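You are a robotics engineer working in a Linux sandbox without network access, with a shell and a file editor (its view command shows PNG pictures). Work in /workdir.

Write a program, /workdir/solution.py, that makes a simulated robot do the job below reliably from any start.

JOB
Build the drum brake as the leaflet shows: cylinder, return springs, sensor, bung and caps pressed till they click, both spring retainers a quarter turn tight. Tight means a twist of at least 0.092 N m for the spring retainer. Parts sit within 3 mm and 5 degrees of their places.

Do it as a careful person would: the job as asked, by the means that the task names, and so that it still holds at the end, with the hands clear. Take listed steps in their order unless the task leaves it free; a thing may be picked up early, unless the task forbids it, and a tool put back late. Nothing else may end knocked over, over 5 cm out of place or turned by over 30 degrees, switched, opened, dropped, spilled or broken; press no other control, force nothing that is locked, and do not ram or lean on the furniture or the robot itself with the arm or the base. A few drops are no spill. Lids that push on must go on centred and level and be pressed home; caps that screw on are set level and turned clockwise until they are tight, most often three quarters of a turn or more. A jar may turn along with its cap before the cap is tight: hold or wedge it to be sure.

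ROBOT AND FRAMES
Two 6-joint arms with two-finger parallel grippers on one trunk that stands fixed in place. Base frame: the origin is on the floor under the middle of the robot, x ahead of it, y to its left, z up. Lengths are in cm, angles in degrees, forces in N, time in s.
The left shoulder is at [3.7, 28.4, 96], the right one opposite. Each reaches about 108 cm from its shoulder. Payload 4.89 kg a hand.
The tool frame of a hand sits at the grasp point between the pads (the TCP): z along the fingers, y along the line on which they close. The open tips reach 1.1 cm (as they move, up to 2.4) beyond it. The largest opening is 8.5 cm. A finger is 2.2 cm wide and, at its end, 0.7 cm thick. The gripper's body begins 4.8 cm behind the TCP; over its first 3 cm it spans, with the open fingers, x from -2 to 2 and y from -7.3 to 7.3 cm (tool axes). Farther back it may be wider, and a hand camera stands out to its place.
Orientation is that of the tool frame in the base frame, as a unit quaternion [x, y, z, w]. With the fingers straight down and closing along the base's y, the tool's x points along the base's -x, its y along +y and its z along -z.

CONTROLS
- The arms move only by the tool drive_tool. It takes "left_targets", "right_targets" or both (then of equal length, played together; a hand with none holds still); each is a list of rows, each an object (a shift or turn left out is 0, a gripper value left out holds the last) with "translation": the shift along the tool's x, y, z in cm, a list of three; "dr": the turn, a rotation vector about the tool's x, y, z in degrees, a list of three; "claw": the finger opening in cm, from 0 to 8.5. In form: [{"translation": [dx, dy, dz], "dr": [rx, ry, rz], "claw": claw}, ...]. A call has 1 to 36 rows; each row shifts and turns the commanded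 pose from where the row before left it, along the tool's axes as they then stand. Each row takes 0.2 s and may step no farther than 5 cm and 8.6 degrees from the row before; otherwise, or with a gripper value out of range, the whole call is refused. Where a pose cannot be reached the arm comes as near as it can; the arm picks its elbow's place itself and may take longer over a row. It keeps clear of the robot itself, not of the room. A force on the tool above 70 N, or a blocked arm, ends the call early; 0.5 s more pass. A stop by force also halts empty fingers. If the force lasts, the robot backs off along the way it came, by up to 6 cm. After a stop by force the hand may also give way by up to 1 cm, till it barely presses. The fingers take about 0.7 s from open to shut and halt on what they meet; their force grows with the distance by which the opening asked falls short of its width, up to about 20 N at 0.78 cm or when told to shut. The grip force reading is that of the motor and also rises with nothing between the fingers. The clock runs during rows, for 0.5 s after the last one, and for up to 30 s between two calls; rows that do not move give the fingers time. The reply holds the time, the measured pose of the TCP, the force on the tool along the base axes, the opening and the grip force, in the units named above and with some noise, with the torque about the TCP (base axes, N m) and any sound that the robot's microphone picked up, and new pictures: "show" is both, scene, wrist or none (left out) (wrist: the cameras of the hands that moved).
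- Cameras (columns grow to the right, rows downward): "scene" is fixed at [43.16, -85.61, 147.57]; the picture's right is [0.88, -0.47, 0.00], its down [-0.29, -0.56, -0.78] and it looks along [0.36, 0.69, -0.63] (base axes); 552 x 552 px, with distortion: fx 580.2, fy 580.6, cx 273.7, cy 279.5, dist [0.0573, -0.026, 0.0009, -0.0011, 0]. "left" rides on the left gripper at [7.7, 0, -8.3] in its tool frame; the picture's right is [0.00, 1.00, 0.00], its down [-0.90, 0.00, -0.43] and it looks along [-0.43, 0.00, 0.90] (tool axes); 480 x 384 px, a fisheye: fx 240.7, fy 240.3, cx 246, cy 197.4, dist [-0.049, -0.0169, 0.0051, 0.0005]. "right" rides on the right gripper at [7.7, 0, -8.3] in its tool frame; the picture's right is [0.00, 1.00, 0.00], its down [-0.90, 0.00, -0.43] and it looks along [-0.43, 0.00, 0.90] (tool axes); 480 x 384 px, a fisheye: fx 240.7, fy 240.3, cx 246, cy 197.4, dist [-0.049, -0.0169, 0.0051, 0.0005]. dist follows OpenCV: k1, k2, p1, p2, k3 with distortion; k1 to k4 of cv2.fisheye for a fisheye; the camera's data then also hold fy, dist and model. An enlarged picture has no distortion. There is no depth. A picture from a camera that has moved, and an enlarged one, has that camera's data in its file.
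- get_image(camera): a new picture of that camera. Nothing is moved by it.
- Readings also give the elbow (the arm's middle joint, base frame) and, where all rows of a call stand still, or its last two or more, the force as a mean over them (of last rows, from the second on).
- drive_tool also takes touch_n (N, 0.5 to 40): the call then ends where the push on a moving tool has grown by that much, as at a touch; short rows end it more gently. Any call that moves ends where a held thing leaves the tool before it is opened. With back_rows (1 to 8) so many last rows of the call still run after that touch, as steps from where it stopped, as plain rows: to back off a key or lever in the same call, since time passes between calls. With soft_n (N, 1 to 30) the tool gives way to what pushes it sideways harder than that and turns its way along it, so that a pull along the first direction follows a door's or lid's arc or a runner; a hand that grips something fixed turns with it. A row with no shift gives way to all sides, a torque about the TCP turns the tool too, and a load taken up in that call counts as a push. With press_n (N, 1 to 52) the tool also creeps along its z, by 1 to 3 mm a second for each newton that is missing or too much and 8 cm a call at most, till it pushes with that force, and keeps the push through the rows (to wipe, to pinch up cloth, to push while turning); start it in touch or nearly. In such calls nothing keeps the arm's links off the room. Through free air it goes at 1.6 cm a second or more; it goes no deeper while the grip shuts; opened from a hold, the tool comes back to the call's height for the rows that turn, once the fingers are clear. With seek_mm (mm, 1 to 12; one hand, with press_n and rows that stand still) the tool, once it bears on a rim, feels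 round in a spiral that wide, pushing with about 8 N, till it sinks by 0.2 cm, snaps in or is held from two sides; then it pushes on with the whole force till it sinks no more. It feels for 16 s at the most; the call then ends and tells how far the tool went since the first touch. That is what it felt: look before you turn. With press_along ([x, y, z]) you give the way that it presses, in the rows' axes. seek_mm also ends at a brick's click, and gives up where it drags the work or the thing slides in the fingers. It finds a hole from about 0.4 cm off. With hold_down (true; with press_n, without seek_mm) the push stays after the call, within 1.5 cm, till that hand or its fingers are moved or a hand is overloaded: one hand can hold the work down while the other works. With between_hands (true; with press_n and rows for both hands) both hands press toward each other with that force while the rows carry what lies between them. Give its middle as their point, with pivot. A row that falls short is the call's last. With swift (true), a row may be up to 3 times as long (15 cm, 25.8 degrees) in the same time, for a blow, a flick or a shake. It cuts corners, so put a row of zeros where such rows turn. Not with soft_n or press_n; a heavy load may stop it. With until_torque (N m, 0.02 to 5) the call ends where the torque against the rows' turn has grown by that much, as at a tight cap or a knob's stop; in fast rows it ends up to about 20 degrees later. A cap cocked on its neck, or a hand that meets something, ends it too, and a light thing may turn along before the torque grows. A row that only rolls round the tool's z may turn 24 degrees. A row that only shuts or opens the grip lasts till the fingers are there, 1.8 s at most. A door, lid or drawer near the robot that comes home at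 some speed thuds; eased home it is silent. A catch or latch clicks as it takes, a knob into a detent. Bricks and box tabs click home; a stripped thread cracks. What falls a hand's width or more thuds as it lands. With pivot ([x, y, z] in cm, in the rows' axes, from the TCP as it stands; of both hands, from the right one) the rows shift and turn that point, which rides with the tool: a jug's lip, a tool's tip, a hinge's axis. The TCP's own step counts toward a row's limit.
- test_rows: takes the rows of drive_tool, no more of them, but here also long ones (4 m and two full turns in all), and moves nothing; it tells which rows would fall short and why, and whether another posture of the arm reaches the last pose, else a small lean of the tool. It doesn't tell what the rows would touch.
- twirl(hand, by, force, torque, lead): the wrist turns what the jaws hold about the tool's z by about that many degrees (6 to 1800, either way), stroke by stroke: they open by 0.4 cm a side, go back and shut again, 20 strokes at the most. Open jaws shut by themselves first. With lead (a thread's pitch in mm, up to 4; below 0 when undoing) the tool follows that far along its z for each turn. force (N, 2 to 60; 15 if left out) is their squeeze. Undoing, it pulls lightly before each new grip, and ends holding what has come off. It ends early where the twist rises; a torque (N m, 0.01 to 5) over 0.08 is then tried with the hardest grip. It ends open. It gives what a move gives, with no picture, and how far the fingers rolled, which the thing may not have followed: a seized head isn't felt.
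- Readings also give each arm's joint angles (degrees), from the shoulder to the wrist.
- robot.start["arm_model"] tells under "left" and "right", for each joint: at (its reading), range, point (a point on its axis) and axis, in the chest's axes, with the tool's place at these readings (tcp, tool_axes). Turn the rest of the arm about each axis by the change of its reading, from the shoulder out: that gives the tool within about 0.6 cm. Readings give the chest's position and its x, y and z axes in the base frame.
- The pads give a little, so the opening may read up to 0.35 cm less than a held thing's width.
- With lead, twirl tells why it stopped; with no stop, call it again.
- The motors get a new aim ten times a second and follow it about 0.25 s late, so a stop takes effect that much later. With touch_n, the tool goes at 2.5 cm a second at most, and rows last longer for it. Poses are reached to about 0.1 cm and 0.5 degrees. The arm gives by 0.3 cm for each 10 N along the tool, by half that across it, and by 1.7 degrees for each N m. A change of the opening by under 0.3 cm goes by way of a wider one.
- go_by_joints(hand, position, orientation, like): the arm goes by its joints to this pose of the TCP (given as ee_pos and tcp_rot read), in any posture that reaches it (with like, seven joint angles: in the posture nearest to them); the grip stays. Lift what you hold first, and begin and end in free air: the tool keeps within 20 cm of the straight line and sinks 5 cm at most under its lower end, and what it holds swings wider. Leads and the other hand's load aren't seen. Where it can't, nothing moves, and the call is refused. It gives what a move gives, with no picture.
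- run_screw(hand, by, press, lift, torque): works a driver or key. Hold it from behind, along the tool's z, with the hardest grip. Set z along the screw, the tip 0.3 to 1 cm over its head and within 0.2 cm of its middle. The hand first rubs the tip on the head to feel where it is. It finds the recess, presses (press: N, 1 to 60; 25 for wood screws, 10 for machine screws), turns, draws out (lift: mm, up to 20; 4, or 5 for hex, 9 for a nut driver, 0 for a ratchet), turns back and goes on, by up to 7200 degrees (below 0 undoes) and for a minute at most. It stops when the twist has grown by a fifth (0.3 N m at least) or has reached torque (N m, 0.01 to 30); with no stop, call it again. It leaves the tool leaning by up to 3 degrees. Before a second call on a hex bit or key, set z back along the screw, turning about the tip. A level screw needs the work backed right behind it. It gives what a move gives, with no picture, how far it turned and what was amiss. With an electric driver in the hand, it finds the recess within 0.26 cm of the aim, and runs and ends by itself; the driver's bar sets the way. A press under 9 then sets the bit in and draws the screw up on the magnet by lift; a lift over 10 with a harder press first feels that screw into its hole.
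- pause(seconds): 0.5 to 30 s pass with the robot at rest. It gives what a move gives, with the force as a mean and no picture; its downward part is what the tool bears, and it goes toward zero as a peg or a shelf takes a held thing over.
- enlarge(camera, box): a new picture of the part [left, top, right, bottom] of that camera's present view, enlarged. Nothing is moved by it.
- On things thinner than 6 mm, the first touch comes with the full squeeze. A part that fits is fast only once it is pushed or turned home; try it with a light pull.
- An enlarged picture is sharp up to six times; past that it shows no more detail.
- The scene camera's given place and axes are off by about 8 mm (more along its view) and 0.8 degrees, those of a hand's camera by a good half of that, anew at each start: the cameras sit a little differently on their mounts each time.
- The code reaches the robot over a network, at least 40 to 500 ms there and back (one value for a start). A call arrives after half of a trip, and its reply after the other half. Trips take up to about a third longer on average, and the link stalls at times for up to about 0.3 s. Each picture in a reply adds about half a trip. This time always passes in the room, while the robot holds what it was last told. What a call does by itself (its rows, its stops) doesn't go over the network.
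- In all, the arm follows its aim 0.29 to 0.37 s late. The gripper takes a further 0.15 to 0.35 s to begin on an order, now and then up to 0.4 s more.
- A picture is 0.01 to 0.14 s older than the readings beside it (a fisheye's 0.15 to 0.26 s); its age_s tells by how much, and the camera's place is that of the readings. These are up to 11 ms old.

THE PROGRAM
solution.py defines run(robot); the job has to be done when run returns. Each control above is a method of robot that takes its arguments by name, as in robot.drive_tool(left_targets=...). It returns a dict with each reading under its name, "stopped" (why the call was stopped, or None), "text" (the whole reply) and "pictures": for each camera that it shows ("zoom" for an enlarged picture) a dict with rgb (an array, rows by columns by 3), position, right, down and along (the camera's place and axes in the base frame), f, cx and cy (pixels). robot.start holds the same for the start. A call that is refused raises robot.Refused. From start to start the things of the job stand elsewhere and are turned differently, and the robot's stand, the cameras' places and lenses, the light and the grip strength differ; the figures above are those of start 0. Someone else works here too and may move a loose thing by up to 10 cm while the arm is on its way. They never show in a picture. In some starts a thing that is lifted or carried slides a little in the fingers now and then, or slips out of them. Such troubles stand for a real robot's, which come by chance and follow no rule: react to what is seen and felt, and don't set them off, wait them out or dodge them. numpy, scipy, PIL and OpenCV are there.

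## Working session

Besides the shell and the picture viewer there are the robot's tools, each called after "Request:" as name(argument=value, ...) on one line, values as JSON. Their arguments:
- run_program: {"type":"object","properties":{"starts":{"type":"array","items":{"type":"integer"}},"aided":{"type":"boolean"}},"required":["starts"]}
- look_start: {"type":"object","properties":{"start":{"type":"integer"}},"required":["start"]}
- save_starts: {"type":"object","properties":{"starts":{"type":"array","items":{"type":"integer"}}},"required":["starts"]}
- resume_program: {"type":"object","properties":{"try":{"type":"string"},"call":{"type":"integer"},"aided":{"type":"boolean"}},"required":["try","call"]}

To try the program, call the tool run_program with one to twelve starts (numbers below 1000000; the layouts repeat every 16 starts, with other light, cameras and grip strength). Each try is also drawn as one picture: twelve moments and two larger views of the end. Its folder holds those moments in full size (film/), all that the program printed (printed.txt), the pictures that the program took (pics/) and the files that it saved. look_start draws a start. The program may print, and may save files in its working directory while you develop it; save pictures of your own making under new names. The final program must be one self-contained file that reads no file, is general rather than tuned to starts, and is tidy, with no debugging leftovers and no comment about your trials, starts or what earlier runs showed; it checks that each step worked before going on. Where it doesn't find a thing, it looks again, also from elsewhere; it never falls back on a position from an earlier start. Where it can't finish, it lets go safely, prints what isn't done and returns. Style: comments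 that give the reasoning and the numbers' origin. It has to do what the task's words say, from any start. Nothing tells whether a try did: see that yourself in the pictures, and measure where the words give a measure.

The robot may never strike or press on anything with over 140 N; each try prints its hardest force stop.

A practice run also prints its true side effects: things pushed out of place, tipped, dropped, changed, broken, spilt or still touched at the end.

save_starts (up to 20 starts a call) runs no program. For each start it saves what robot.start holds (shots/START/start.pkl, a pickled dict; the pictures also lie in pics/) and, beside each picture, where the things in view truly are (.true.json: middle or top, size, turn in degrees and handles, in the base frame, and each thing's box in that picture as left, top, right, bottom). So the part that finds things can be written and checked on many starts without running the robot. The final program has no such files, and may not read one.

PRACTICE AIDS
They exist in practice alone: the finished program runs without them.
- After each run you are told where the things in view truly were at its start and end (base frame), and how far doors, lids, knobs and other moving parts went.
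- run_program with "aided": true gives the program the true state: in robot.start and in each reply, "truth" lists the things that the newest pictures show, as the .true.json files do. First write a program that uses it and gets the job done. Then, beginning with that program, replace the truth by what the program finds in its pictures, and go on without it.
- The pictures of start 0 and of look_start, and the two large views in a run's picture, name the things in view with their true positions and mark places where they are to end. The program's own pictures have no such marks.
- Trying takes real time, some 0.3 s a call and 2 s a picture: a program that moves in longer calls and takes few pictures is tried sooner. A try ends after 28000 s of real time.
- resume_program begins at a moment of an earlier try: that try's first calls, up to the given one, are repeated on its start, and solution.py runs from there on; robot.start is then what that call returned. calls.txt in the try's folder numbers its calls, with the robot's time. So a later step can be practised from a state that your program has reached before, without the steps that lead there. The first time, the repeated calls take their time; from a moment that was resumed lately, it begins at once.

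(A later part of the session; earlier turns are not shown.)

```bash
cd /workdir && cat src/k_work.py
```

```text
# ---------------------------------------------------------------------------- handling

ATTEMPTS = 10
PLUMB = unit((-0.12, 0, -1))  # the arm gives in such a way that a push aimed thus bears straight down
GIVE = 0.015  # cm by which the arm gives for each newton across the tool
TIGHT = 0.155  # N m: well over the 0.092 asked for, as readings scatter by 0.02, and under the 0.2 that a weak grip bears


def steepest(tool):
    """The steepest way along which the pads can slide past the part's sides."""
    return unit(tool.R[2, 1] * tool.R[:, 1] - Z)


def in_hand(arm, views):
    """The best fit of the held part. The pads square it up and centre it, but it may slide and turn on them."""
    def fitted(guess, reaches=(0.4, 0.15, 0.08), play=20):
        return Fit(arm.part.body, guess, views, reaches, belief=(guess, arm.pose.R, (0.6, 0.1, 0.6, play, play, play / 4)), most=300)

    pose, (across, closing, ahead) = arm.part.pose, arm.pose.R.T
    likely = [fitted(pose), fitted(fitted(pose, play=0.3).pose, (0.12, 0.08))]  # a coarse fit may tip a squat part by mistake
    slid = [pose.shifted(x * across + z * ahead) for x, z in ((0, 0.5), (0, 1), (0, -0.5), (0.6, 0), (-0.6, 0), (1.2, 0), (-1.2, 0))]
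    swung = [pose.turned(turn(closing, degrees), arm.pose(2 * Z)) for degrees in (6, -6, 15, -15, 30, -30, 55, -55)]
    return max([*likely, *map(fitted, slid + swung)], key=lambda one: one.score * min(0.5 + one.seen, 1) + 0.04 * (one in likely))


def shown(arm, degrees):
    """How much of the held part is to be seen from opposite the hand's camera, or so many degrees to one side of that."""
    body, eye = arm.part.body, turn(Z, degrees) @ (-15, 0, -8)
    points = arm.hold(thinned(body.skin, 1000))
    points = points[~arm.hand.body.hides(points, eye, 9)]
    return len(np.unique(((points @ frame(Z, eye))[:, :2] * 4).round(), axis=0))


def seen_from_wrist(arm, view):
    """Where the hand's own camera shows the held part's outline, in cm across its line of sight."""
    body, pose = arm.part.body, arm.part.pose
    sight = frame(arm.pose.R[:, 1], arm.part.middle - view.eye.p)
    fit = Fit(body, pose, [view], (0.25, 0.1), belief=(pose, sight, (0.5, 0.01, 0.01, 0.1, 2, 0.1)))
    return (fit.pose(thinned(body.skin, 50)) - arm.pose.p) @ sight[:, 0], fit.score


def insert(arm, goal, way):
    """Push the held part this way, and feel for the hole if it bears on a rim; whether it went home."""
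    kind = arm.part.kind

    def short():
        return (goal.p - arm.pose.p) @ way

    def note(what):  # DEBUG
        log('  ', what, arm.pose.p - goal.p, arm.force, 'CLICK' * arm.ears.clicked)  # DEBUG

    def caught():
        return kind.clicks and arm.ears.clicked

    def home():  # a catch or a thread begins up to 3 mm above the seat
        return caught() or short() < (0.45 if kind is RETAINER else 0.25)

    def push(force):  # until it sinks no more
        for _ in range(10):
            before, sideways = short(), arm.force - way * (arm.force @ way)
            arm.drive([arm.pose.shifted(GIVE * sideways * (norm(sideways) > 3))], rest=4, **arm.pushing(way, force))
            note(f'p{force}')  # DEBUG
            if caught() or before - short() < 0.08:
                return

    if not home():
        arm.move(goal, pace=0.2, touch_n=4)
    note('down')  # DEBUG
    for force in (6, 12) if kind.clicks else (6,):  # from about 15 N on, parts slide in the fingers
        if not caught():
            push(force)
    if not home():
        arm.press(way, 10, seek_mm=3)
        note('seek')  # DEBUG
    return home()


def flatten_pawl(arm, goal):
    """The pawl tips toward its tail by 5 degrees, and its cap would catch before it has pressed it flat.

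    A cap only catches when it is centred; so it presses the pawl down while it is held to one side on the pin.
    The push is taken off before it goes back, because a cap that catches under load springs off again.
    """
    def entered():  # else it bears on the pin's point
        return arm.pose.p[2] < goal.p[2] + 0.2

    arm.move(goal, pace=0.1, touch_n=2)
    for radius in (0.08, 0.16):
        if not entered():
            circle = [arm.pose.shifted(radius * way) for way in bearing(np.arange(0, 400, 40))]
            arm.drive([*circle, arm.pose], **arm.pushing(-Z, 1.5))
    log('   enter', arm.pose.p - goal.p, arm.force, arm.ears.clicked)  # DEBUG
    centred = arm.pose
    for lift in (0.08, 0.04, 0):
        if arm.ears.clicked or not entered():
            return
        for way, force, rows in ((-Y, 4.5, 4), (PLUMB, 6, 8), (PLUMB, 1, 8)):
            arm.press(way, force, rows)
            log('   ', force, arm.pose.p - goal.p, arm.force, arm.ears.clicked)  # DEBUG
        arm.move(arm.pose.shifted(lift * Z))
        for _ in range(8):
            if not arm.ears.clicked and arm.pose.p[1] < centred.p[1] + 0.03:
                arm.move(arm.pose.shifted(0.1 * Y), pace=0.05)
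        log('   back', arm.pose.p - goal.p, arm.force, arm.ears.clicked)  # DEBUG


def tighten(arm, seat):
    """Turn a retainer to its stop; whether that was felt. It draws itself down by 2.7 mm on the way.

    At the stop the pads soon ride over its flutes; so the last steps are small, and a grip that slips is taken anew.
    """
    part = arm.part
    arm.move(arm.pose.turned(turn(-Z, 72), seat.p), rest=1, **arm.pushing(-Z, 4))
    for grip in range(4):
        if grip:
            arm.let_go(arm.width + 2 * SLACK)
            arm.settle(Pose(np.r_[seat.p[:2], arm.pose.p[2]], turn(Z, 50) @ arm.pose.R))
            arm.take(part, arm.width)
        twists = []
        for _ in range(25):
            arm.move(arm.pose.turned(turn(-Z, 2), seat.p))
            twists.append(arm.torque[2] + np.cross((arm.pose.p - seat.p) / 100, arm.force)[2])
            if sum(twists[-3:]) / 3 > TIGHT - 0.01 * grip:
                log('  twist', grip, np.array(twists))  # DEBUG
                return True
        log(' !twist', grip, np.array(twists))  # DEBUG
    return False


class Fitter:
    """Brings the parts to their seats, one at a time."""

    def __init__(self, arms):
        self.arms, self.ears, self.eyes = arms, arms[0].ears, Eyes(arms)
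        self.bench = self.eyes.bench
        self.last = None  # the part in work, where it was last known to be
        self.tried = []   # the grasps that were tried on it
        self.tight = {}   # by its seat, whether a retainer's stop was felt

    def access(self, tool, width, part):
        """How wide the jaws best open to get to this grasp and away from it, and the way there; None if there is none."""
        bench = self.bench
        for space, way in ((bench.relief, steepest(tool)), (bench.hollows(), tool.z)):
            for slack, margin in ((2.0, 0.7), (1.3, 0.5), (0.9, 0.3), (3.5, 0.3), (5, 0.3), (SLACK, 0)):
                opening = min(width + slack, WIDE_OPEN)
                points = tool(hand_at(round(opening, 1)).fingers) - np.outer((0, 0.4, 0.8, 1.5, 2.5, 4), way)[:, None]
                if (space.gap(points, margin).min() > 0.04 and bench.relief.gap(points[-1], 0) > 0
                        and part.body.distance(part.pose.inv(points)).min() > 0.05 + margin / 3):
                    return opening, way
        return None

    def way_out(self, arm):
        """The shortest level shift that draws the held part from under the brake without meeting anything."""
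        bench, part = self.bench, arm.part
        roof = Relief.level(0).plus([(PLATE, bench.brake)] + [(one.body, one.pose) for one in bench.parts if one.seated])
        points = np.vstack([part.pose(thinned(part.body.skin, 500)), arm.pose(thinned(arm.hand.fingers, 300))]) + 0.25 * Z
        # what it costs to brush against each thing; a loose one gives way
        things = [(10, *thing) for thing in bench.fixed] + [(10 if one.seated else 2.5, one.body, one.pose) for one in bench.parts]
        least, best = np.inf, None
        for way in bearing(np.arange(0, 360, 15)):
            brushing = 0
            for length in np.arange(0, 40, 0.25):
                if brushing + length >= least:
                    break
                moved = points + length * way
                brushing += sum(cost for cost, body, at in things if body.distance(at.inv(moved), 0.1).min() < 0.05)
                under, *close = (roof.gap(moved, margin) < -0.2 for margin in (0, 0.2, 0.4, 0.7))
                if not under and brushing + length + sum(close) < least:
                    least, best = brushing + length + sum(close), length * way
        return best

    def rake(self, part, arm, tool, stroke):
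        """Push a part along the bench with one finger."""
        arm.travel(tool.advanced(-RUN_UP), self.bench.skyline, claw=WIDE_OPEN)
        if not arm.move(tool, pace=0.5, touch_n=5)['stopped']:
            arm.move(tool.shifted(stroke), pace=0.3, touch_n=5)
            part.pose = part.pose.shifted(arm.pose.p - tool.p)
            self.bench.missed.clear()
        log('  rake', arm.name, tool.z, stroke, arm.pose.p - tool.p, arm.force)  # DEBUG
        arm.move(arm.pose.advanced(-RUN_UP), pace=0.8)

    def pick(self, part, plan):
        """Take the part up; the arm that holds it."""
        bench, kind = self.bench, part.kind
        self.last = part
        bench.update(remove=part)
        bench.missed.append(part.middle)
        for arm, tool, width, gripped in plan.pick_ups(part.pose):
            if all(np.greater(tool.gap(old), (0.6, 20)).any() for old in self.tried) and self.access(tool, width, part):
                break
        else:
            self.rake(part, *first(plan.rakings(part), 'no hand can get at it'))
            raise Trouble('it had to be pushed into the open')
        self.tried.append(tool)
        opening, way = self.access(tool, width, part)
        arm.travel(tool.shifted(-4 * way), bench.skyline, claw=opening, rest=2)
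        fit = Fit(part.body, part.pose, [arm.look(outline(part.body, part.pose, 0.6))], screens=bench.fixed + bench.things(),
                  belief=(part.pose, np.eye(3), (0.2, 0.2, 0.01, 0.3, 0.3, 3)))
        log('  pre', arm.name, tool.z, arm.opening, gripped.gap(part.pose)[1], fit.score, fit.seen, *kind.offset(fit.pose, part.pose))  # DEBUG
        if fit.seen > 0.2 and (fit.score < 0.35 or not kind.alike(fit.pose, part.pose, 0.25, 5)):
            raise Trouble('it is not where it was seen')
        for goal in (tool.shifted(-1.2 * way), tool):
            if arm.move(goal, pace=0.5, touch_n=5)['stopped'] and arm.pose.gap(tool)[0] > 0.25:
                raise Trouble('the fingers met something on their way down')
        part.pose = gripped
        arm.take(part, width)
        if kind.alike(part.pose, plan.seat, kind.depth + 0.3, 15) or kind.offset(part.pose, plan.seat)[0] < 0.4:
            lifted = out = arm.pose.shifted((kind.depth + 0.3) * plan.seat.z)  # it sits wrong and has to come out again
        else:
            lifted = arm.pose.shifted(0.25 * Z)
            out = lifted.shifted(self.way_out(arm))
        if arm.move(lifted, out, out.shifted(-2.5 * way), pace=0.5, touch_n=12)['stopped']:
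            raise Trouble('it did not come free')
        bench.missed.clear()
        return arm

    def inspect(self, arm):
        """Measure how the part lies in the fingers: the hand's own camera looks between them from one side,
        the other hand's from the other. Gives what the own camera saw, to tell later whether the part has slid."""
        skyline, berth, other, part = self.bench.skyline, self.bench.berth(arm.part.kind), arm.other, arm.part
        other.park(skyline)
        aslant = arm.side * min(5 * part.body.radius, 40)
        if shown(arm, aslant) < 0.4 * shown(arm, 70 * arm.side):
            aslant = 70 * arm.side
        # low over the middle of the plate, whose rim keeps in what slips out there
        station = Pose(self.bench.brake((-4 * arm.side, 1.5 * part.kind.round, 10)), turn(Z, -aslant) @ frame(arm.side * X, -Z))
        station = arm.within_reach(station)
        arm.travel(arm.within_reach(station.shifted((2 - arm.headroom(station, berth)) * Z)), berth)
        post = other.aimed(part.middle, max(18, 2.9 * part.body.radius), sight_line(90 * arm.side, 32), 90 - 90 * arm.side, 0)
        post = post.shifted(max(1.5 - other.headroom(post, berth), 0) * Z)
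        while other.room(post) < 4:
            post = post.advanced(-1)
        other.travel(post, skyline, claw=WIDE_OPEN, rest=2)
        views = [one.look(outline(part.body, part.pose, 1.0)) for one in (arm, other)]
        fit = in_hand(arm, views)
        log('  insp', fit.score, fit.weakest, fit.seen, (arm.pose.inv @ fit.pose)(part.body.centre) - arm.hold(part.body.centre), rotvec(arm.pose.R.T @ fit.pose.R @ arm.hold.R.T), 'w', arm.opening)  # DEBUG
        if fit.score > 0.35:
            part.pose = right_way_round(part.kind, fit.pose, views)
            arm.hold = arm.pose.inv @ part.pose
        seen = seen_from_wrist(arm, views[0])
        other.park(skyline)
        if fit.score <= 0.35:
            raise Trouble('it could not be made out in the fingers')
        return seen

    def hand_over(self, giver, meeting, grasp, width):
        taker, part, skyline = giver.other, giver.part, self.bench.skyline
        giver.travel(meeting, skyline)
        tool = part.pose @ grasp
        taker.travel(tool.advanced(-AWAY), skyline, claw=min(width + 1.6, WIDE_OPEN))
        try:
            for goal in (tool.advanced(-2.5), tool):
                if taker.move(goal, pace=0.5, touch_n=6)['stopped']:
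                    raise Trouble('the hands met while passing it over')
            taker.take(part, width)
            giver, taker = taker, giver
        finally:  # the hand that is left without the part draws back
            taker.let_go(max(width, float(taker.opening)) + 1.6 * bool(taker.part))
            taker.move(taker.pose.advanced(-AWAY), pace=2)
        return giver

    def set_down(self, arm, tool):
        part = arm.part
        arm.travel(tool.shifted(2 * Z), self.bench.berth(part.kind))
        arm.move(tool.shifted(-0.05 * Z), pace=0.2, touch_n=3)
        self.release(arm)
        return self.eyes.find(part.kind, part)

    def release(self, arm):
        width = max(arm.width, float(arm.opening))
        opening, way = self.access(arm.pose, width, arm.part) or (width + SLACK, arm.pose.z)
        arm.let_go(opening)
        arm.move(arm.pose.shifted(-4 * way), pace=0.8)

    @contextlib.contextmanager
    def steadying(self, arm):
        """This hand holds the cylinder down meanwhile: a push of 7 N at the bore would tip it out of its catch."""
        lean = frame(arm.side * X, (0.2, -0.65 * arm.side, -1))
        tool = Pose(self.bench.brake(CYLINDER.seats[0]((CYLINDER.body.high + 0.6) * Z)), lean).advanced(-tip_reach(0))
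        arm.travel(tool.advanced(-AWAY).shifted(0.6 * Z), self.bench.skyline, claw=0)
        try:
            if arm.move(tool.shifted(0.6 * Z), pace=0.5, touch_n=5)['stopped']:
                raise Trouble('the hand that was to steady the cylinder met something')
            arm.move(tool, pace=0.15, touch_n=3)
            arm.press(PLUMB, 8)
            arm.press(PLUMB, 25, rows=5, hold_down=True)
            log('  steady', arm.pose.p - tool.p, arm.force)  # DEBUG
            yield
        finally:
            arm.move(arm.pose.shifted(-1.8 * PLUMB), pace=0.3)
            arm.move(tool.advanced(-AWAY).shifted(1.5 * Z), pace=1)

    def lock(self, arm, seat):
        """Turn the held retainer; whether it is fast. If no stop is felt, a light pull tells whether it missed its pin."""
        self.tight[seat] = tighten(arm, seat)
        return self.tight[seat] or arm.move(arm.pose.shifted(1.2 * Z), pace=0.2, touch_n=5)['stopped']

    def bring(self, arm, goal, seat, seen):
        """Whether the part went into its seat and was let go there; if not, it is still held."""
        part = arm.part
        start = goal.shifted((part.kind.depth + 0.35) * seat.z)
        arm.travel(start.shifted(3 * Z), self.bench.berth(part.kind), rest=1)
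        now = seen_from_wrist(arm, arm.look(outline(part.body, part.pose, 1.0)))
        log('  slid', abs(now[0] - seen[0]).max(), seen[1], now[1])  # DEBUG
        if abs(now[0] - seen[0]).max() > 0.08 + 0.01 * part.body.radius or now[1] < 0.6 * seen[1]:
            return False
        if not arm.move(start, pace=0.5, touch_n=5)['stopped']:
            with self.steadying(arm.other) if part.kind is PISTON else contextlib.nullcontext():
                arm.settle(start, free=seat.z)
                self.ears.clicked = False
                if self.over_pawl(part.kind, seat):
                    flatten_pawl(arm, goal)
                if insert(arm, goal, -seat.z) and (part.kind is not RETAINER or self.lock(arm, seat)):
                    self.release(arm)
                    return True
                arm.move(start, pace=0.5)
        arm.move(start.shifted(3 * Z), pace=0.5)
        return False

    def press_home(self, plan, most):
        """Press on top of a part, harder than the grip on its sides allows; whether that made it click."""
        arm, tool = first(plan.pushes(), 'there is no room to press on it')
        arm.travel(tool.shifted(2 * Z), self.bench.skyline, claw=0)
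        self.ears.clicked = False
        arm.move(tool, pace=0.2, touch_n=4)
        for force in range(8, most + 1, 8):
            if not self.ears.clicked:
                arm.press(PLUMB, force, rows=5)
                log('   top', plan.kind.name, force, arm.pose.p - tool.p, self.ears.clicked)  # DEBUG
        arm.move(tool.shifted(3 * Z), pace=1)
        return self.ears.clicked

    @property
    def caught(self):
        return [part for part in self.bench.parts if part.seated and part.kind.clicks]

    @property
    def all_hold(self):
        return self.ears.holding >= len(self.caught)

    def mend(self):
        """If an earlier catch has let go, press on those parts, the nearest first, until it takes again."""
        if self.all_hold:
            return
        newest = self.bench.parts[-1] if self.ears.clicked else None
        for part in 3 * sorted(self.caught, key=lambda one: (one is newest, norm(one.pose(one.body.skin) - self.ears.popped).min())):
            if not self.all_hold:
                with contextlib.suppress(Trouble):
                    self.press_home(Plan(part.kind, part.pose, self.arms, self.bench), 16)

    def over_pawl(self, kind, seat):
        return kind is CAP and seat.p[1] > self.bench.brake.p[1]

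    def pawl_tilt(self):
        """By how many degrees the fitted pawl is seen to be turned from its seat."""
        bench, seat = self.bench, self.bench.brake @ PAWL.seats[0]
        screens = [thing for thing in bench.fixed + bench.things() if thing[0] is not PAWL.body] + [(CAP.body, self.last.pose)]
        fit = Fit(PAWL.body, seat, self.eyes.views_of(Part(PAWL, seat, 0), 1.0), (0.5, 0.25, 0.12, 0.08), screens)
        log('  pawl', fit.score, rotvec(seat.R.T @ fit.pose.R))  # DEBUG
        return fit.pose.gap(seat)[1]

    def check(self, kind, seat):
        """Look at the seat from two sides.

        The pawl tips until its cap holds it down, and the roll of narrow parts is hard to see; but a shoe that leans has jammed.
        """
        degrees = 1.5 if kind in SHOES else 15 if kind is LEVER else 8
        views = self.eyes.views_of(Part(kind, seat, 0), 1.0)
        part = max((self.bench.judged(kind, seat.advanced(out), views, reaches=(0.5, 0.25, 0.12, 0.08))
                    for out in (0, 0.4, 0.8)), key=lambda one: one.score - 0.2 * kind.offset(one.pose, seat)[0])
        log('  check', part.score, (part.middle - seat(kind.body.centre)) @ seat.R, rotvec(seat.R.T @ kind.like(part.pose, seat).R))  # DEBUG
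        if part.score < 0.3 or not kind.alike(right_way_round(kind, part.pose, views), seat, 0.28, degrees):
            raise Trouble('it does not sit right')
        if kind.clicks and not self.ears.clicked:
            raise Trouble('its catch let go again')
        part.seated = True
        self.bench.update(add=part)

    def attempt(self, plan, fussy):
        kind, seat = plan.kind, plan.seat
        known = [] if self.last else self.bench.loose(kind)
        arm = self.pick(min(known, key=lambda part: norm(part.middle - seat.p), default=None)
                        or self.eyes.find(kind, self.last), plan)
        for _ in range(8):
            step, where = plan.next_step(arm, arm.width) if kind.round else (None, None)
            if step != 'set down':  # for that, it is known well enough how a round part lies in the fingers
                seen = self.inspect(arm)
                step, where = plan.next_step(arm, arm.width)
            log('  step', step)  # DEBUG
            if step == 'hand over':
                arm = self.hand_over(arm, *where)
            elif step == 'set down':
                arm = self.pick(self.set_down(arm, where), plan)
            elif self.bring(arm, where, seat, seen):
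                self.tried.clear()
                if kind.clicks and not self.ears.clicked and not self.press_home(plan, 40):
                    raise Trouble('it did not click')
                if fussy and self.over_pawl(kind, seat) and self.pawl_tilt() > 4:  # 5 are allowed; 1 is for the fit's error
                    raise Trouble('the pawl under it is not flat')
                return self.check(kind, seat)
        raise Trouble('it would not go in')

    def free_hands(self):
        """After a trouble: what rests on something is let go there, what hangs in the air is laid on the bench."""
        bench = self.bench
        for arm in sorted(self.arms, key=lambda one: not one.part):
            part = arm.part
            if part and arm.opening < 0.15:
                arm.let_go(0)
            elif part:
                if bench.relief.gap(part.pose(part.body.skin), 0) > 0.8:
                    tools = stacked([Pose(p, DOWN) for p in bench.brake(lattice(range(-56, 57, 2), range(-12, 13, 2), [BENCH + 2.6]))])
                    crowd = sum(bench.relief.height(tools.p, margin) > bench.level + 0.1 for margin in (2, 4, 7))
                    tool = tools[(crowd + arm.strain(tools, bench.skyline) + norm(tools.p - arm.pose.p) / 100).argmin()]
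                    arm.travel(tool.shifted((3 + 2 * part.body.radius) * Z), bench.skyline)
                    arm.move(tool, pace=0.4, touch_n=4)
                self.release(arm)
                continue
            if arm.headroom(arm.pose, bench.skyline) < 0:
                arm.move(arm.pose.advanced(-4), pace=0.8)

    def fit(self, kind, seat):
        plan = Plan(kind, seat, self.arms, self.bench)
        self.last, self.tried, self.ears.clicked = None, [], False
        for attempt in range(ATTEMPTS):
            try:
                if self.last:
                    self.free_hands()
                    self.mend()
                return self.attempt(plan, fussy=attempt < ATTEMPTS // 2)
            except Trouble as trouble:
                print(f'{kind.name}: {trouble}')
        raise Trouble(f'the {kind.name} could not be fitted')


def withdraw(arm):
    """Lower what the hand still holds until it rests, let go, and get clear of the work."""
    with contextlib.suppress(Trouble):
        if arm.part:
            arm.move(arm.pose.shifted(-30 * Z), pace=0.5, touch_n=4)
    with contextlib.suppress(Trouble):
        if arm.part:
            arm.let_go(arm.opening + SLACK)
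        arm.park(Relief.level(WORK_HEIGHT + 15))


def run(robot):
    ears = Ears()
    arms = [Arm(robot, 'left', ears), Arm(robot, 'right', ears)]
    arms[0].other, arms[1].other = arms[1], arms[0]
    to_do = [(kind, seat) for kind in KINDS for seat in kind.seats]
    try:
        fitter = Fitter(arms)
        fitter.eyes.take_stock()
        while to_do:
            kind, seat = to_do[0]
            fitter.fit(kind, fitter.bench.brake @ seat)
            to_do.pop(0)
            fitter.mend()
        flaws = [flaw for flaw, fine in (('a catch has let go and does not take again', fitter.all_hold),
                                         ('a retainer was not felt to get tight', all(fitter.tight.values()))) if not fine]
        print(f'All parts are in place, but {" and ".join(flaws)}.' if flaws else 'The brake is built.')
    except Exception as trouble:  # whatever the reason, the hands may not stay in the work
        print(f'Stopped: {trouble}. Not fitted: {", ".join(kind.name for kind, _ in to_do)}.')
    for arm in sorted(arms, key=lambda one: not one.part):
        withdraw(arm)
```

```bash
cd /workdir && cat src/i_plans.py; cat src/c_toparts.py
```

```text
# ---------------------------------------------------------------------------- choosing grasps

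SLACK = 0.5   # the least by which the jaws open wider than the part
AWAY = 12     # from so far back a hand goes straight along its fingers to get close to the other
RUN_UP = 7    # and from so far back to get a finger under the plate
CHANGE = 5.0  # the cost of setting a part down or handing it over; a hand that leans by 35 degrees costs 1


def leaning(tools):
    """The cost of a leaning hand; it may not lean so far that one finger has to get under the part."""
    tilt = angle(tools.z, -Z)
    return np.where((tilt < 62) & (abs(tools.R[..., 2, 1]) < 0.6), (tilt / 35) ** 2, np.inf)


def effort(tools, widths, relief, care):
    """What it costs to have the opened hand at each of these poses; infinite where it does not fit.

    care is the cost of each millimetre by which the fingers come closer than two to something.
    """
    lean = leaning(tools)
    cost = np.full(len(lean), np.inf)
    for width in np.unique(widths):
        hand = hand_at(round(width + SLACK, 1))
        fit = np.flatnonzero((widths == width) & np.isfinite(lean))
        for points, around, under in ((hand.corners, 0, 0), (hand.rest, 0.9, 0.5), (hand.fingers, 0, 0)):
            fit = fit[relief.gaps(tools[fit], points, around) > under]
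        cost[fit] = lean[fit]
        for around, under, more in ((0.5, 0.1, 0.7), (0.2, 0.1, care), (0.1, 0.05, care)):
            fit = fit[relief.gaps(tools[fit], hand.fingers, around) < under]
            cost[fit] += more
    return cost


def grasps_on(kind, grip):
    """Tool poses that put the pads on a grip's line, and their costs: a long bite near the balance holds best."""
    length, along, tip = norm(grip.b - grip.a), unit(grip.b - grip.a), tip_reach(grip.width)
    if length > 2.5:
        choices = np.linspace(0, 1, int(length / 0.8) | 1)[1:-1], [0], (0.25, 0.38, 0.6, 1.0)
    else:
        choices = [0.5], np.linspace(-1.12, 1.12, 9) if kind not in SHOES else [0], (-0.2, 0.05, 0.25, 0.4, 0.6, 0.95)
    pitches = [90] if kind.round and grip.closing[2] else range(0, 360, 15)  # about its axis, all are the same
    share, aside, depth, pitch = lattice(*choices, np.radians(pitches)).T[..., None]
    if length > 2.5:  # on a thin bar, only the corner of a leaning pad can reach past the middle
        corner = (0.4 - PAD_HALF * abs(np.cos(pitch))) / np.maximum(abs(np.sin(pitch)), 0.1)
        depth = np.where(depth < 0.3, np.minimum(depth, corner), depth)
    R = frame(grip.closing, np.cos(pitch) * along + np.sin(pitch) * np.cross(grip.closing, along))
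    middle = grip.a + share * length * along
    tools = Pose(middle - aside * R[..., 0] - (tip - depth) * R[..., 2], R)
    line = tools.inv(stations(grip.a, grip.b, 0.05))
    inside = np.minimum(PAD_HALF - abs(line[..., 0]), tip - line[..., 2])
    cover, bite = 0.05 * (inside > 0.05).sum(1), inside.max(1)
    good = np.flatnonzero((cover > min(0.4 * length, 0.6)) & (bite > 0.22) & ((length <= 2.5) | (abs(tools.z @ along) < 0.75)))
    skin = kind.body.skin
    wider = skin[abs((skin - grip.a) @ grip.closing) > grip.width / 2 + 0.05]
    points = tools[good].inv(np.vstack([thinned(skin, 40), thinned(wider, 500)]))
    hands = [hand_at(round(grip.width + more, 1)).whole for more in (0.3, SLACK + 0.3)]
    good = good[np.all([hand.distance(points, 0.1).min(1) > 0.06 for hand in hands], 0)]
    lever = norm(np.cross(middle[good] - kind.balance, grip.closing)) + abs(aside[good, 0])
    return tools[good], grip.cost + 0.8 / np.minimum(cover[good], 2) + 0.4 / np.minimum(bite[good], 0.8) + 0.35 * lever


def all_ways(kind, pose, tools):
    """These grasps on a part at this pose, for every turn of it that looks the same."""
    return stacked([pose @ same @ tools for same in kind.turns])


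def tip_height(tools, opening):
    x, y, z = abs(tools.R[..., 2, :]).T
    return tools.p[..., 2] - PAD_HALF * x - (opening / 2 + 0.7) * y - tip_reach(opening) * z


class Grasps:
    """Ways to hold a kind of part: tool poses in its frame, with their widths and costs.

    taking and leaving are the costs, by rest, turn and grasp, of taking the part from the bare
    bench and of leaving it there. It may be let go a few mm up, where a finger is in the way.
    """

    def __init__(self, kind, tools, widths, costs):
        self.tools, self.widths, self.costs = stacked(tools), np.hstack(widths), np.hstack(costs)
        self.taking, self.leaving = np.zeros((2, len(kind.rests), len(kind.turns), len(self.costs)), np.float32)
        for (i, rest), (j, same) in itertools.product(enumerate(kind.rests), enumerate(kind.turns)):
            poses = kind.lying(rest) @ same @ self.tools
            fall = np.maximum(0.1 - tip_height(poses, self.widths + SLACK), 0)
            lean = np.where(poses(CAMERA_CORNERS)[..., 2].min(1) > 0.6, leaning(poses), np.inf)
            self.taking[i, j] = np.where(fall == 0, lean, np.inf)
            self.leaving[i, j] = np.where(fall < 0.8, lean + 3 * fall, np.inf)


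@functools.lru_cache(maxsize=1)
def all_grasps(kind):
    flips = [Pose()] if kind.round else [Pose(), Pose(R=turn(Z, 180))]
    return Grasps(kind, *zip(*[(tools @ flip, np.full(len(costs), grip.width), costs)
                               for grip in kind.grips for tools, costs in [grasps_on(kind, grip)] for flip in flips]))


def side_by_side(givers, takers):
    """Which pairs of grasps on one part are likely to leave each other room, at the fingertips and at the palms."""
    tips, palms = (cdist(givers.advanced(length).p, takers.advanced(length).p) for length in (2.4, -6))
    return (abs(givers.z @ takers.z.T + 0.3) < 0.5) & (tips > 3.2) & (palms > 12.6)


class Plan:
    """What it costs to bring a part from any grasp to its seat, with changes of grasp on the way if need be."""

    def __init__(self, kind, seat, arms, bench):
        self.kind, self.seat, self.arms, self.bench = kind, seat, arms, bench
        self.grasps = grasps = all_grasps(kind)
        seating, taking, leaving = self.seating(grasps)[1].min(1), grasps.taking.min(1), grasps.leaving.min(1)
        self.value = grasps.costs + seating  # by arm and grasp
        for _ in range(3):
            self.onward = CHANGE + (taking + self.value.min(0)).min(1)  # by rest
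            by_bench = (leaving + self.onward[:, None]).min(0)
            by_hand = [self.handing(value) for value in self.value[::-1]]
            self.value = grasps.costs + np.minimum(np.minimum(seating, by_bench), by_hand)

    def handing(self, value):
        """For each grasp, the cost of going on by the other hand, whose grasps have this value."""
        tools = self.grasps.tools
        takers = cheapest(value)[0]
        takers = takers[np.unique(np.c_[3 * tools.z, tools.advanced(2).p / 1.5][takers].round(), axis=0, return_index=True)[1]]
        cost = np.full(len(value), np.inf)
        for some in np.array_split(takers, 1 + len(takers) // 30):
            cost = np.minimum(cost, np.where(side_by_side(tools, tools[some]), value[some], np.inf).min(1, initial=np.inf))
        return CHANGE + cost

    def efforts(self, tools, widths, care=CHANGE, space=None):
        """By arm and pose."""
        cost = effort(tools, np.resize(widths, len(tools.p)), space or self.bench.relief, care)
        fit = np.isfinite(cost)
        costs = np.tile(cost, (2, 1))
        for arm, own in zip(self.arms, costs):
            own[fit] += arm.strain(tools[fit], self.bench.relief)
        return costs

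    def seating(self, grasps, care=CHANGE):
        """The tool's poses at the seat, and their costs by arm, turn and grasp."""
        goals = all_ways(self.kind, self.seat, grasps.tools)
        costs = 1.5 * self.efforts(goals, grasps.widths, care).reshape(2, len(self.kind.turns), -1)
        if self.kind is RETAINER:  # the last joint does the twisting, by up to 122 degrees
            costs[..., (angle(grasps.tools.z, -Z) > 8) | (norm(grasps.tools.p[:, :2]) > 0.5)] = np.inf
            costs[np.abs([arm.posture(goals)[1] for arm in self.arms]).reshape(costs.shape) > ROLL - 122] += 1
        if self.kind is PISTON:  # wrist and camera keep to their side, as the other hand steadies the cylinder
            crowding = self.seat.inv(goals([(-5.5, 0, -8.3), (10, 0, -8.3)]))[..., 2].min(1) < -1.5 + care / 5
            costs[:, crowding.reshape(costs.shape[1:])] = costs[int(self.seat.z @ Y > 0)] = np.inf
        return goals, costs

    def pick_ups(self, pose):
        """(arm, tool pose, width, the part's pose once gripped) for a part that lies so, the best first.

        Where there is no plain way, the part is taken askew, and the jaws turn it as they shut; or the fingers reach in under something.
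        """
        square, widths = all_ways(self.kind, pose, self.grasps.tools), self.grasps.widths
        for space, askew in itertools.product((self.bench.relief, self.bench.hollows()), (0, 20, -20, 40, -40, 55, -55)):
            tools = Pose(square.advanced(2).p, turn(Z, askew) @ square.R).advanced(-2)
            costs = self.efforts(tools, widths, space=space) + np.tile(self.value, len(self.kind.turns))
            for arm, i in itertools.islice(zip(*cheapest(costs)), 400):
                gripped = tools[i] @ square[i].inv @ pose
                if not askew or space.gap(gripped(self.kind.body.skin), 0.2) > -0.25:
                    yield self.arms[arm], tools[i], widths[i % len(widths)], gripped

    def rakings(self, part):
        """(arm, tool pose, level stroke) that push a part into the open, the shortest first.

        The lower finger of the open hand does it, with its side; leaning by 57 degrees, it gets 2.5 cm under the plate.
        """
        bench, hand, space = self.bench, hand_at(WIDE_OPEN), self.bench.hollows()
        points, strokes = part.pose(thinned(part.body.skin, 100)) + 0.3 * Z, []
        for way in bearing(np.arange(0, 360, 10)):
            moved = points + np.outer(range(1, 15), way)[:, None]
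            good = np.cumprod(space.gap(moved, 0) > 0) & (bench.relief.gap(moved, 1.5) > 0) & (bench.from_edge(moved) > 5)
            strokes += [(good.argmax() + 2) * way] * int(good.any())
        for stroke, tilt, side, up in itertools.product(sorted(strokes, key=norm), (35, 47, 57), (1, -1), (1, -1)):
            way = unit(stroke)
            inward = side * np.cross(Z, way)
            axes = frame(up * Z, sight_line(heading(inward), 90 - tilt))
            tip = part.middle + (((points - part.middle) @ way).min() - PAD_HALF - 0.4) * way + 0.2 * inward
            tool = Pose(np.r_[tip[:2], points[:, 2].min()] - axes @ (0, -up * (WIDE_OPEN / 2 + 0.7), tip_reach(WIDE_OPEN)), axes)
            run_up = stacked([tool.advanced(-back) for back in range(RUN_UP + 1)])
            path = stacked([run_up, run_up.shifted(stroke), *(tool.shifted(way * step) for step in np.arange(1, norm(stroke)))])
            for arm in self.arms:
                if (np.isfinite(arm.strain(path, bench.relief)).all() and space.gaps(path, hand.fingers, 0.2).min() > 0.05
                        and space.gaps(path, hand.rest, 0.8).min() > 0.05):
                    yield arm, tool, stroke

    def pushes(self):
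        """(arm, tool pose) with the shut fingertips on top of the seated part, the best first."""
        azimuth, elevation, spin = lattice(range(0, 360, 30), (89, 75, 62), range(0, 360, 30)).T
        axes = frame(bearing(spin), sight_line(azimuth, elevation))
        tools = Pose(self.seat(self.kind.body.high * Z) - tip_reach(0) * axes[..., 2], axes)
        return ((self.arms[arm], tools[i]) for arm, i in zip(*cheapest(self.efforts(tools.shifted(0.6 * Z), 0))))

    def next_step(self, arm, width):
        """What is best done with the part as this arm holds it now, and where."""
        held, own = Grasps(self.kind, [arm.hold.inv], [width], [0]), self.arms.index(arm)
        goals, seating = self.seating(held, care=0.4)
        seating = seating[own, :, 0]
        leaving = held.leaving[..., 0] + self.onward[:, None]
        handing = CHANGE + np.where(side_by_side(held.tools, self.grasps.tools)[0], self.value[1 - own], np.inf)
        steps = [(seating.min(), 'seat', [goals[seating.argmin()]]), (handing.min(), 'hand over', self.meetings(arm, handing))]
        steps += [(costs.min(), 'set down', self.spots(arm, width, rest, self.kind.turns[costs.argmin()]))
                  for rest, costs in enumerate(leaving)]
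        steps.sort(key=operator.itemgetter(0))
        return first(((step, where) for cost, step, places in steps if cost < np.inf for where in places),
                     'it lies badly in the fingers')

    def spots(self, arm, width, rest, same):
        """Tool poses that leave the part at a free place on the bench, from where it can be taken in a better way."""
        bench, grasps, lying = self.bench, self.grasps, self.kind.lying(self.kind.rests[rest])
        tool = lying @ same @ arm.hold.inv
        tool = tool.shifted(max(0.16 - tip_height(tool, width + SLACK), 0) * Z)
        costs = self.value[:, None] + grasps.taking[rest]
        taker, again, grasp = np.unravel_index(costs.argmin(), costs.shape)
        x, y, z, yaw = lattice(np.arange(-56, 57, 2), np.arange(BENCH_FRONT + 5, 14, 2), [BENCH], np.arange(0, 360, 30)).T
        places = Pose(bench.brake(np.c_[x, y, z]), frame(bearing(yaw), Z))
        footprint = lying(thinned(self.kind.body.skin, 60))
        places = places[bench.relief.gaps(places, footprint, 1.5) > -0.1]
        edge = bench.from_edge(places(footprint))
        costs = (self.efforts(places @ tool, width)[self.arms.index(arm)]
                 + self.efforts(places @ (lying @ self.kind.turns[again] @ grasps.tools[grasp]), grasps.widths[grasp])[taker]
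                 + (norm(places.p - bench.brake.p) + norm(places.p - arm.pose.p)) / 60
                 + (bench.relief.gaps(places, footprint, 3.5) < -0.1)
                 + np.where(edge > 2, (20 if self.kind.round else 8) / np.maximum(edge, 2), np.inf))
        yield from (places[i] @ tool for i in cheapest(costs)[0])

    def meetings(self, giver, costs):
        """(giver's pose, taker's grasp, width) for a hand-over, with both hands leaning alike toward each other."""
        taker, held, skyline = giver.other, giver.hold.inv, self.bench.skyline
        for i in cheapest(costs)[0][:300]:
            grasp, width = self.grasps.tools[i], self.grasps.widths[i]
            hand, relative = hand_at(round(width + 1.6, 1)), giver.hold @ grasp
            points = np.vstack([relative.advanced(-back)(np.vstack([hand.fingers, hand.rest])) for back in (0, 2)])
            if giver.hand.whole.distance(points).min() < 0.3:
                continue
            x, y, z, yaw, lean = lattice(range(-20, 21, 10), (-10, -4), (12, 16, 20), range(-40, 41, 20), (-20, 0, 20)).T
            across = bearing(yaw + 90 * giver.side)
            axes = frame(across, np.tan(np.radians(lean))[:, None] * np.cross(across, Z) - Z)
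            givers = Pose(self.bench.brake(np.c_[x, y, z]), axes @ frame(grasp.z - held.z, grasp.z + held.z).T @ held.R)
            takers = givers @ relative
            ease = giver.strain(givers, skyline) + taker.strain(takers, skyline) + z / 8 + abs(lean) / 20 + abs(x) / 100
            for j in cheapest(np.where(taker.reaches(takers.advanced(-AWAY)), ease, np.inf))[0][:100]:
                if (min(giver.headroom(givers[j], skyline), taker.headroom(takers[j], skyline)) > 1.5
                        and giver.room(givers[j]) > 5 and taker.room(takers[j].advanced(-AWAY), givers[j]) > 2
                        and not giver.hindered(givers[j], skyline)
                        and not taker.hindered(takers[j].advanced(-AWAY), skyline, givers[j])):
                    yield givers[j], grasp, width


# ---------------------------------------------------------------------------- the parts

class Grip:
    """Two opposite faces of a part, width apart across the closing way, that the pads meet along the line from a to b."""

    def __init__(self, a, b, closing, width, cost=0.0):
        self.a, self.b, self.closing = np.array(a, float), np.array(b, float), unit(closing)
        self.width, self.cost = width, cost


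class Kind:
    """A kind of part. It goes into a seat against its own z, and is guided over the last depth cm.

    ups are the directions, in its own frame, that can point up when it lies on a level.
    """

    def __init__(self, name, body, seats, depth, grips, ups, flip=None, tint=None, clicks=False):
        self.name, self.body, self.seats, self.depth, self.grips = name, body, seats, depth, grips
        self.rests, self.tint, self.clicks = [swing(up, Z) for up in ups], tint, clicks
        self.round = len(body.solids) == 1
        self.bar = body.high[0] > 5 * body.high[1]
        # the turns that leave the part looking the same
        spins = [Pose(R=turn(Z, a)) for a in range(0, 360, 15 if self.round else 360)]
        self.turns = spins + ([] if flip is None else [s @ Pose().turned(turn(flip, 180), body.centre) for s in spins])

    def balance(self):
        middle = self.body.core.mean(0)
        return middle * Z if self.round else middle

    def lying(self, rest):
        """The pose of the part on the level z = 0, with its middle over the origin."""
        return Pose(-np.r_[(rest @ self.body.centre)[:2], (self.body.skin @ rest[2]).min()], rest)

    def oddness(self, pose):
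        """What is taken off a score where the part would not lie the usual way up. Round bars lie anyhow."""
        tilt = angle(np.array([same.R for same in self.turns]) @ self.rests[0][2], pose.R[2]).min()
        return 0.0 if self.bar else np.interp(tilt, (8, 25), (0, 0.1))

    def like(self, pose, other):
        """Of the poses that look like this one, the nearest to the other."""
        best = min((pose @ t for t in self.turns), key=lambda same: same.gap(other)[1])
        return Pose(best.p, swing(other.z, best.z) @ other.R) if self.round else best

    def offset(self, pose, other):
        """How far a part's middle is from where the other pose has it, and by how much it is turned."""
        return norm(pose(self.body.centre) - other(self.body.centre)), self.like(pose, other).gap(other)[1]

    def alike(self, pose, other, length, degrees):
        return norm(pose(self.body.centre) - other(self.body.centre)) < length and self.offset(pose, other)[1] < degrees


def turned_kind(name, profile, seats, depth, bands, ups, **more):
    """A round part. It is gripped across one of its bands or, where there is no room for that, from end to end."""
    body = Body([Turned(profile)])
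    grips = [Grip((0, 0, low), (0, 0, high), Y, 2 * radius, *cost) for low, high, radius, *cost in bands]
    grips.append(Grip(body.centre - 0.2 * X, body.centre + 0.2 * X, Z, body.high[2] - body.low[2], cost=4))
    return Kind(name, body, seats, depth, grips, ups, **more)


def round_grips(first, last, radius, height=0.0):
    """Grips from all sides of a round bar along x."""
    return [Grip((first, 0, height), (last, 0, height), turn(X, roll) @ Y, 2 * radius) for roll in range(0, 180, 15)]


def flat_grips(a, b, width):
    """Grips on a strip of the pawl or the lever: by its edges, the same for one that lies on its back, by its faces."""
    a, b = np.array([(*a, 1.03), (*b, 1.03)])
    across = np.cross(Z, b - a)
    return [Grip(a, b, across, width), Grip(a - 0.24 * Z, b - 0.24 * Z, across, width, cost=4), Grip(a, b, Z, 0.32)]


def boss_grips(*places):
    """Grips from all sides of the bosses of a pawl or a lever that lies on its back."""
    return [Grip((*at, 0.05), (*at, 0.85), way, 1.6, cost=1) for at in places for way in bearing(np.arange(0, 180, 45))]


def shoe_grips(side):
    """From the web's inner edge across to the lining; or, where that edge is covered, on the rim alone."""
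    grips = []
    for degrees in range(-58, 47, 4):
        out = bearing(degrees) * (side, 1, 1)
        grips += [Grip(9.05 * out + 1.2 * Z, 9.05 * out + 2.4 * Z, out, 4.7),
                  Grip(11.05 * out + 2.3 * Z, 11.05 * out + 3.5 * Z, out, 0.7, cost=3)]
    return grips


def both_sides(place, height):
    return [Pose((*mirrored(place, side), height)) for side in (-1, 1)]


def rolls(*degrees):
    return [turn(X, roll) @ Z for roll in degrees]


def shoe_kind(name, side, tint):
    return Kind(name, shoe_body(side), [Pose(PADS * Z)], 3.3, shoe_grips(side), [Z, -Z], tint=tint)


def spring_kind(tint, coil, hole):
    return Kind(f'{tint} return spring', spring_body(coil, hole[0]), [Pose((0, hole[1], WEB + 0.55))], 0.82,
                round_grips(-coil, coil, 0.52), rolls(80, 40, 130, 180), flip=Z, tint=tint, clicks=True)


CYLINDER = Kind('wheel cylinder', cylinder_body(), [Pose((*SLOT, -0.7))], 0.7,
                round_grips(-2.6, 2.6, 1.35, 2.9) + [Grip((0, -1.2, 2.9), (0, 1.2, 2.9), X, 5.2, cost=1)],
                [Z, (0, 0.99, 0.16), X], flip=Z, clicks=True)
PISTON = turned_kind('piston', PISTON_PROFILE, [Pose((2.5 * s, SLOT[1], 2.18), turn(Y, 90 * s)) for s in (-1, 1)], 2.0,
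                     [(0.11, 1.15, 1.3)], [(0.98, 0, 0.18), Z, -Z], tint='black')
BUNG = turned_kind('bung', BUNG_PROFILE, [Pose((*BUNG_HOLE, -0.69))], 0.69, [(1.1, 2.2, 0.65), (0.1, 0.69, 0.65, 2)],
                   [Z, (0.96, 0, -0.27), (0.85, 0, 0.52), -Z], clicks=True)
SENSOR = turned_kind('sensor', SENSOR_PROFILE, [Pose((*BOSS, 1.15 - 1.42))], 1.42, [(1.45, 3.05, 0.79)],
                     [Z, X, -Z], tint='orange', clicks=True)
SHOES = shoe_kind('blue shoe', 1, 'blue'), shoe_kind('silver shoe', -1, None)
STRUT = Kind('strut', strut_body(), [Pose((0, STRUT_PIN[1], WEB + 0.15))], 1.58, round_grips(-3.3, 5.4, 0.49),
             [up - 0.05 * X for up in rolls(0, 45, -45, 90)], flip=X, tint='yellow')
RED_SPRING, GREEN_SPRING = spring_kind('red', 4.8, RED_HOLE), spring_kind('green', 3.47, GREEN_HOLE)
HOLD_DOWN = turned_kind('hold-down spring', HOLD_DOWN_PROFILE, both_sides(HOLD_PIN, WEB), 2.93, [(0, 2.2, 0.72)],
                        [Z, X], flip=X, tint='yellow')
RETAINER = turned_kind('spring retainer', RETAINER_PROFILE, both_sides(HOLD_PIN, WEB + 2.25), 0.68, [(0, 0.9, 0.97)],
                       [Z, X, -Z])
PAWL = Kind('pawl', pawl_body(), [Pose(WEB * Z)], 1.91,
            flat_grips((-7.2, 3.0), (-8.4, 4.8), 1.55) + flat_grips((-5.32, 1.46), (-3.55, 1.5), 0.83) + boss_grips((-8.4, 4.8)),
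            [(-0.09, 0.16, 0.98), (-0.62, -0.79, 0), (0.82, 0.57, 0), -Z], tint='yellow')
LEVER = Kind('lever', lever_body(), [Pose(WEB * Z)], 1.91,
             flat_grips(CABLE_POST, (6.83, 1.1), 1.42) + flat_grips((6.83, 1.1), PIVOT_PIN, 1.42) + boss_grips(CABLE_POST, PIVOT_PIN),
             [Z, (0.86, -0.44, -0.26), (-0.87, 0.44, 0.22), -Z])
# The pawl's cap comes second: it holds the pawl down, and nothing should shake it afterwards.
CAP = turned_kind('pivot cap', CAP_PROFILE, both_sides(PIVOT_PIN, WEB + 1.28)[::-1], 0.64, [(0, 0.9, 0.74)],
                  [Z, X, -Z], clicks=True)

# In the leaflet's order.
KINDS = [CYLINDER, PISTON, BUNG, SENSOR, *SHOES, STRUT, RED_SPRING, GREEN_SPRING, HOLD_DOWN, RETAINER, PAWL, LEVER, CAP]
```

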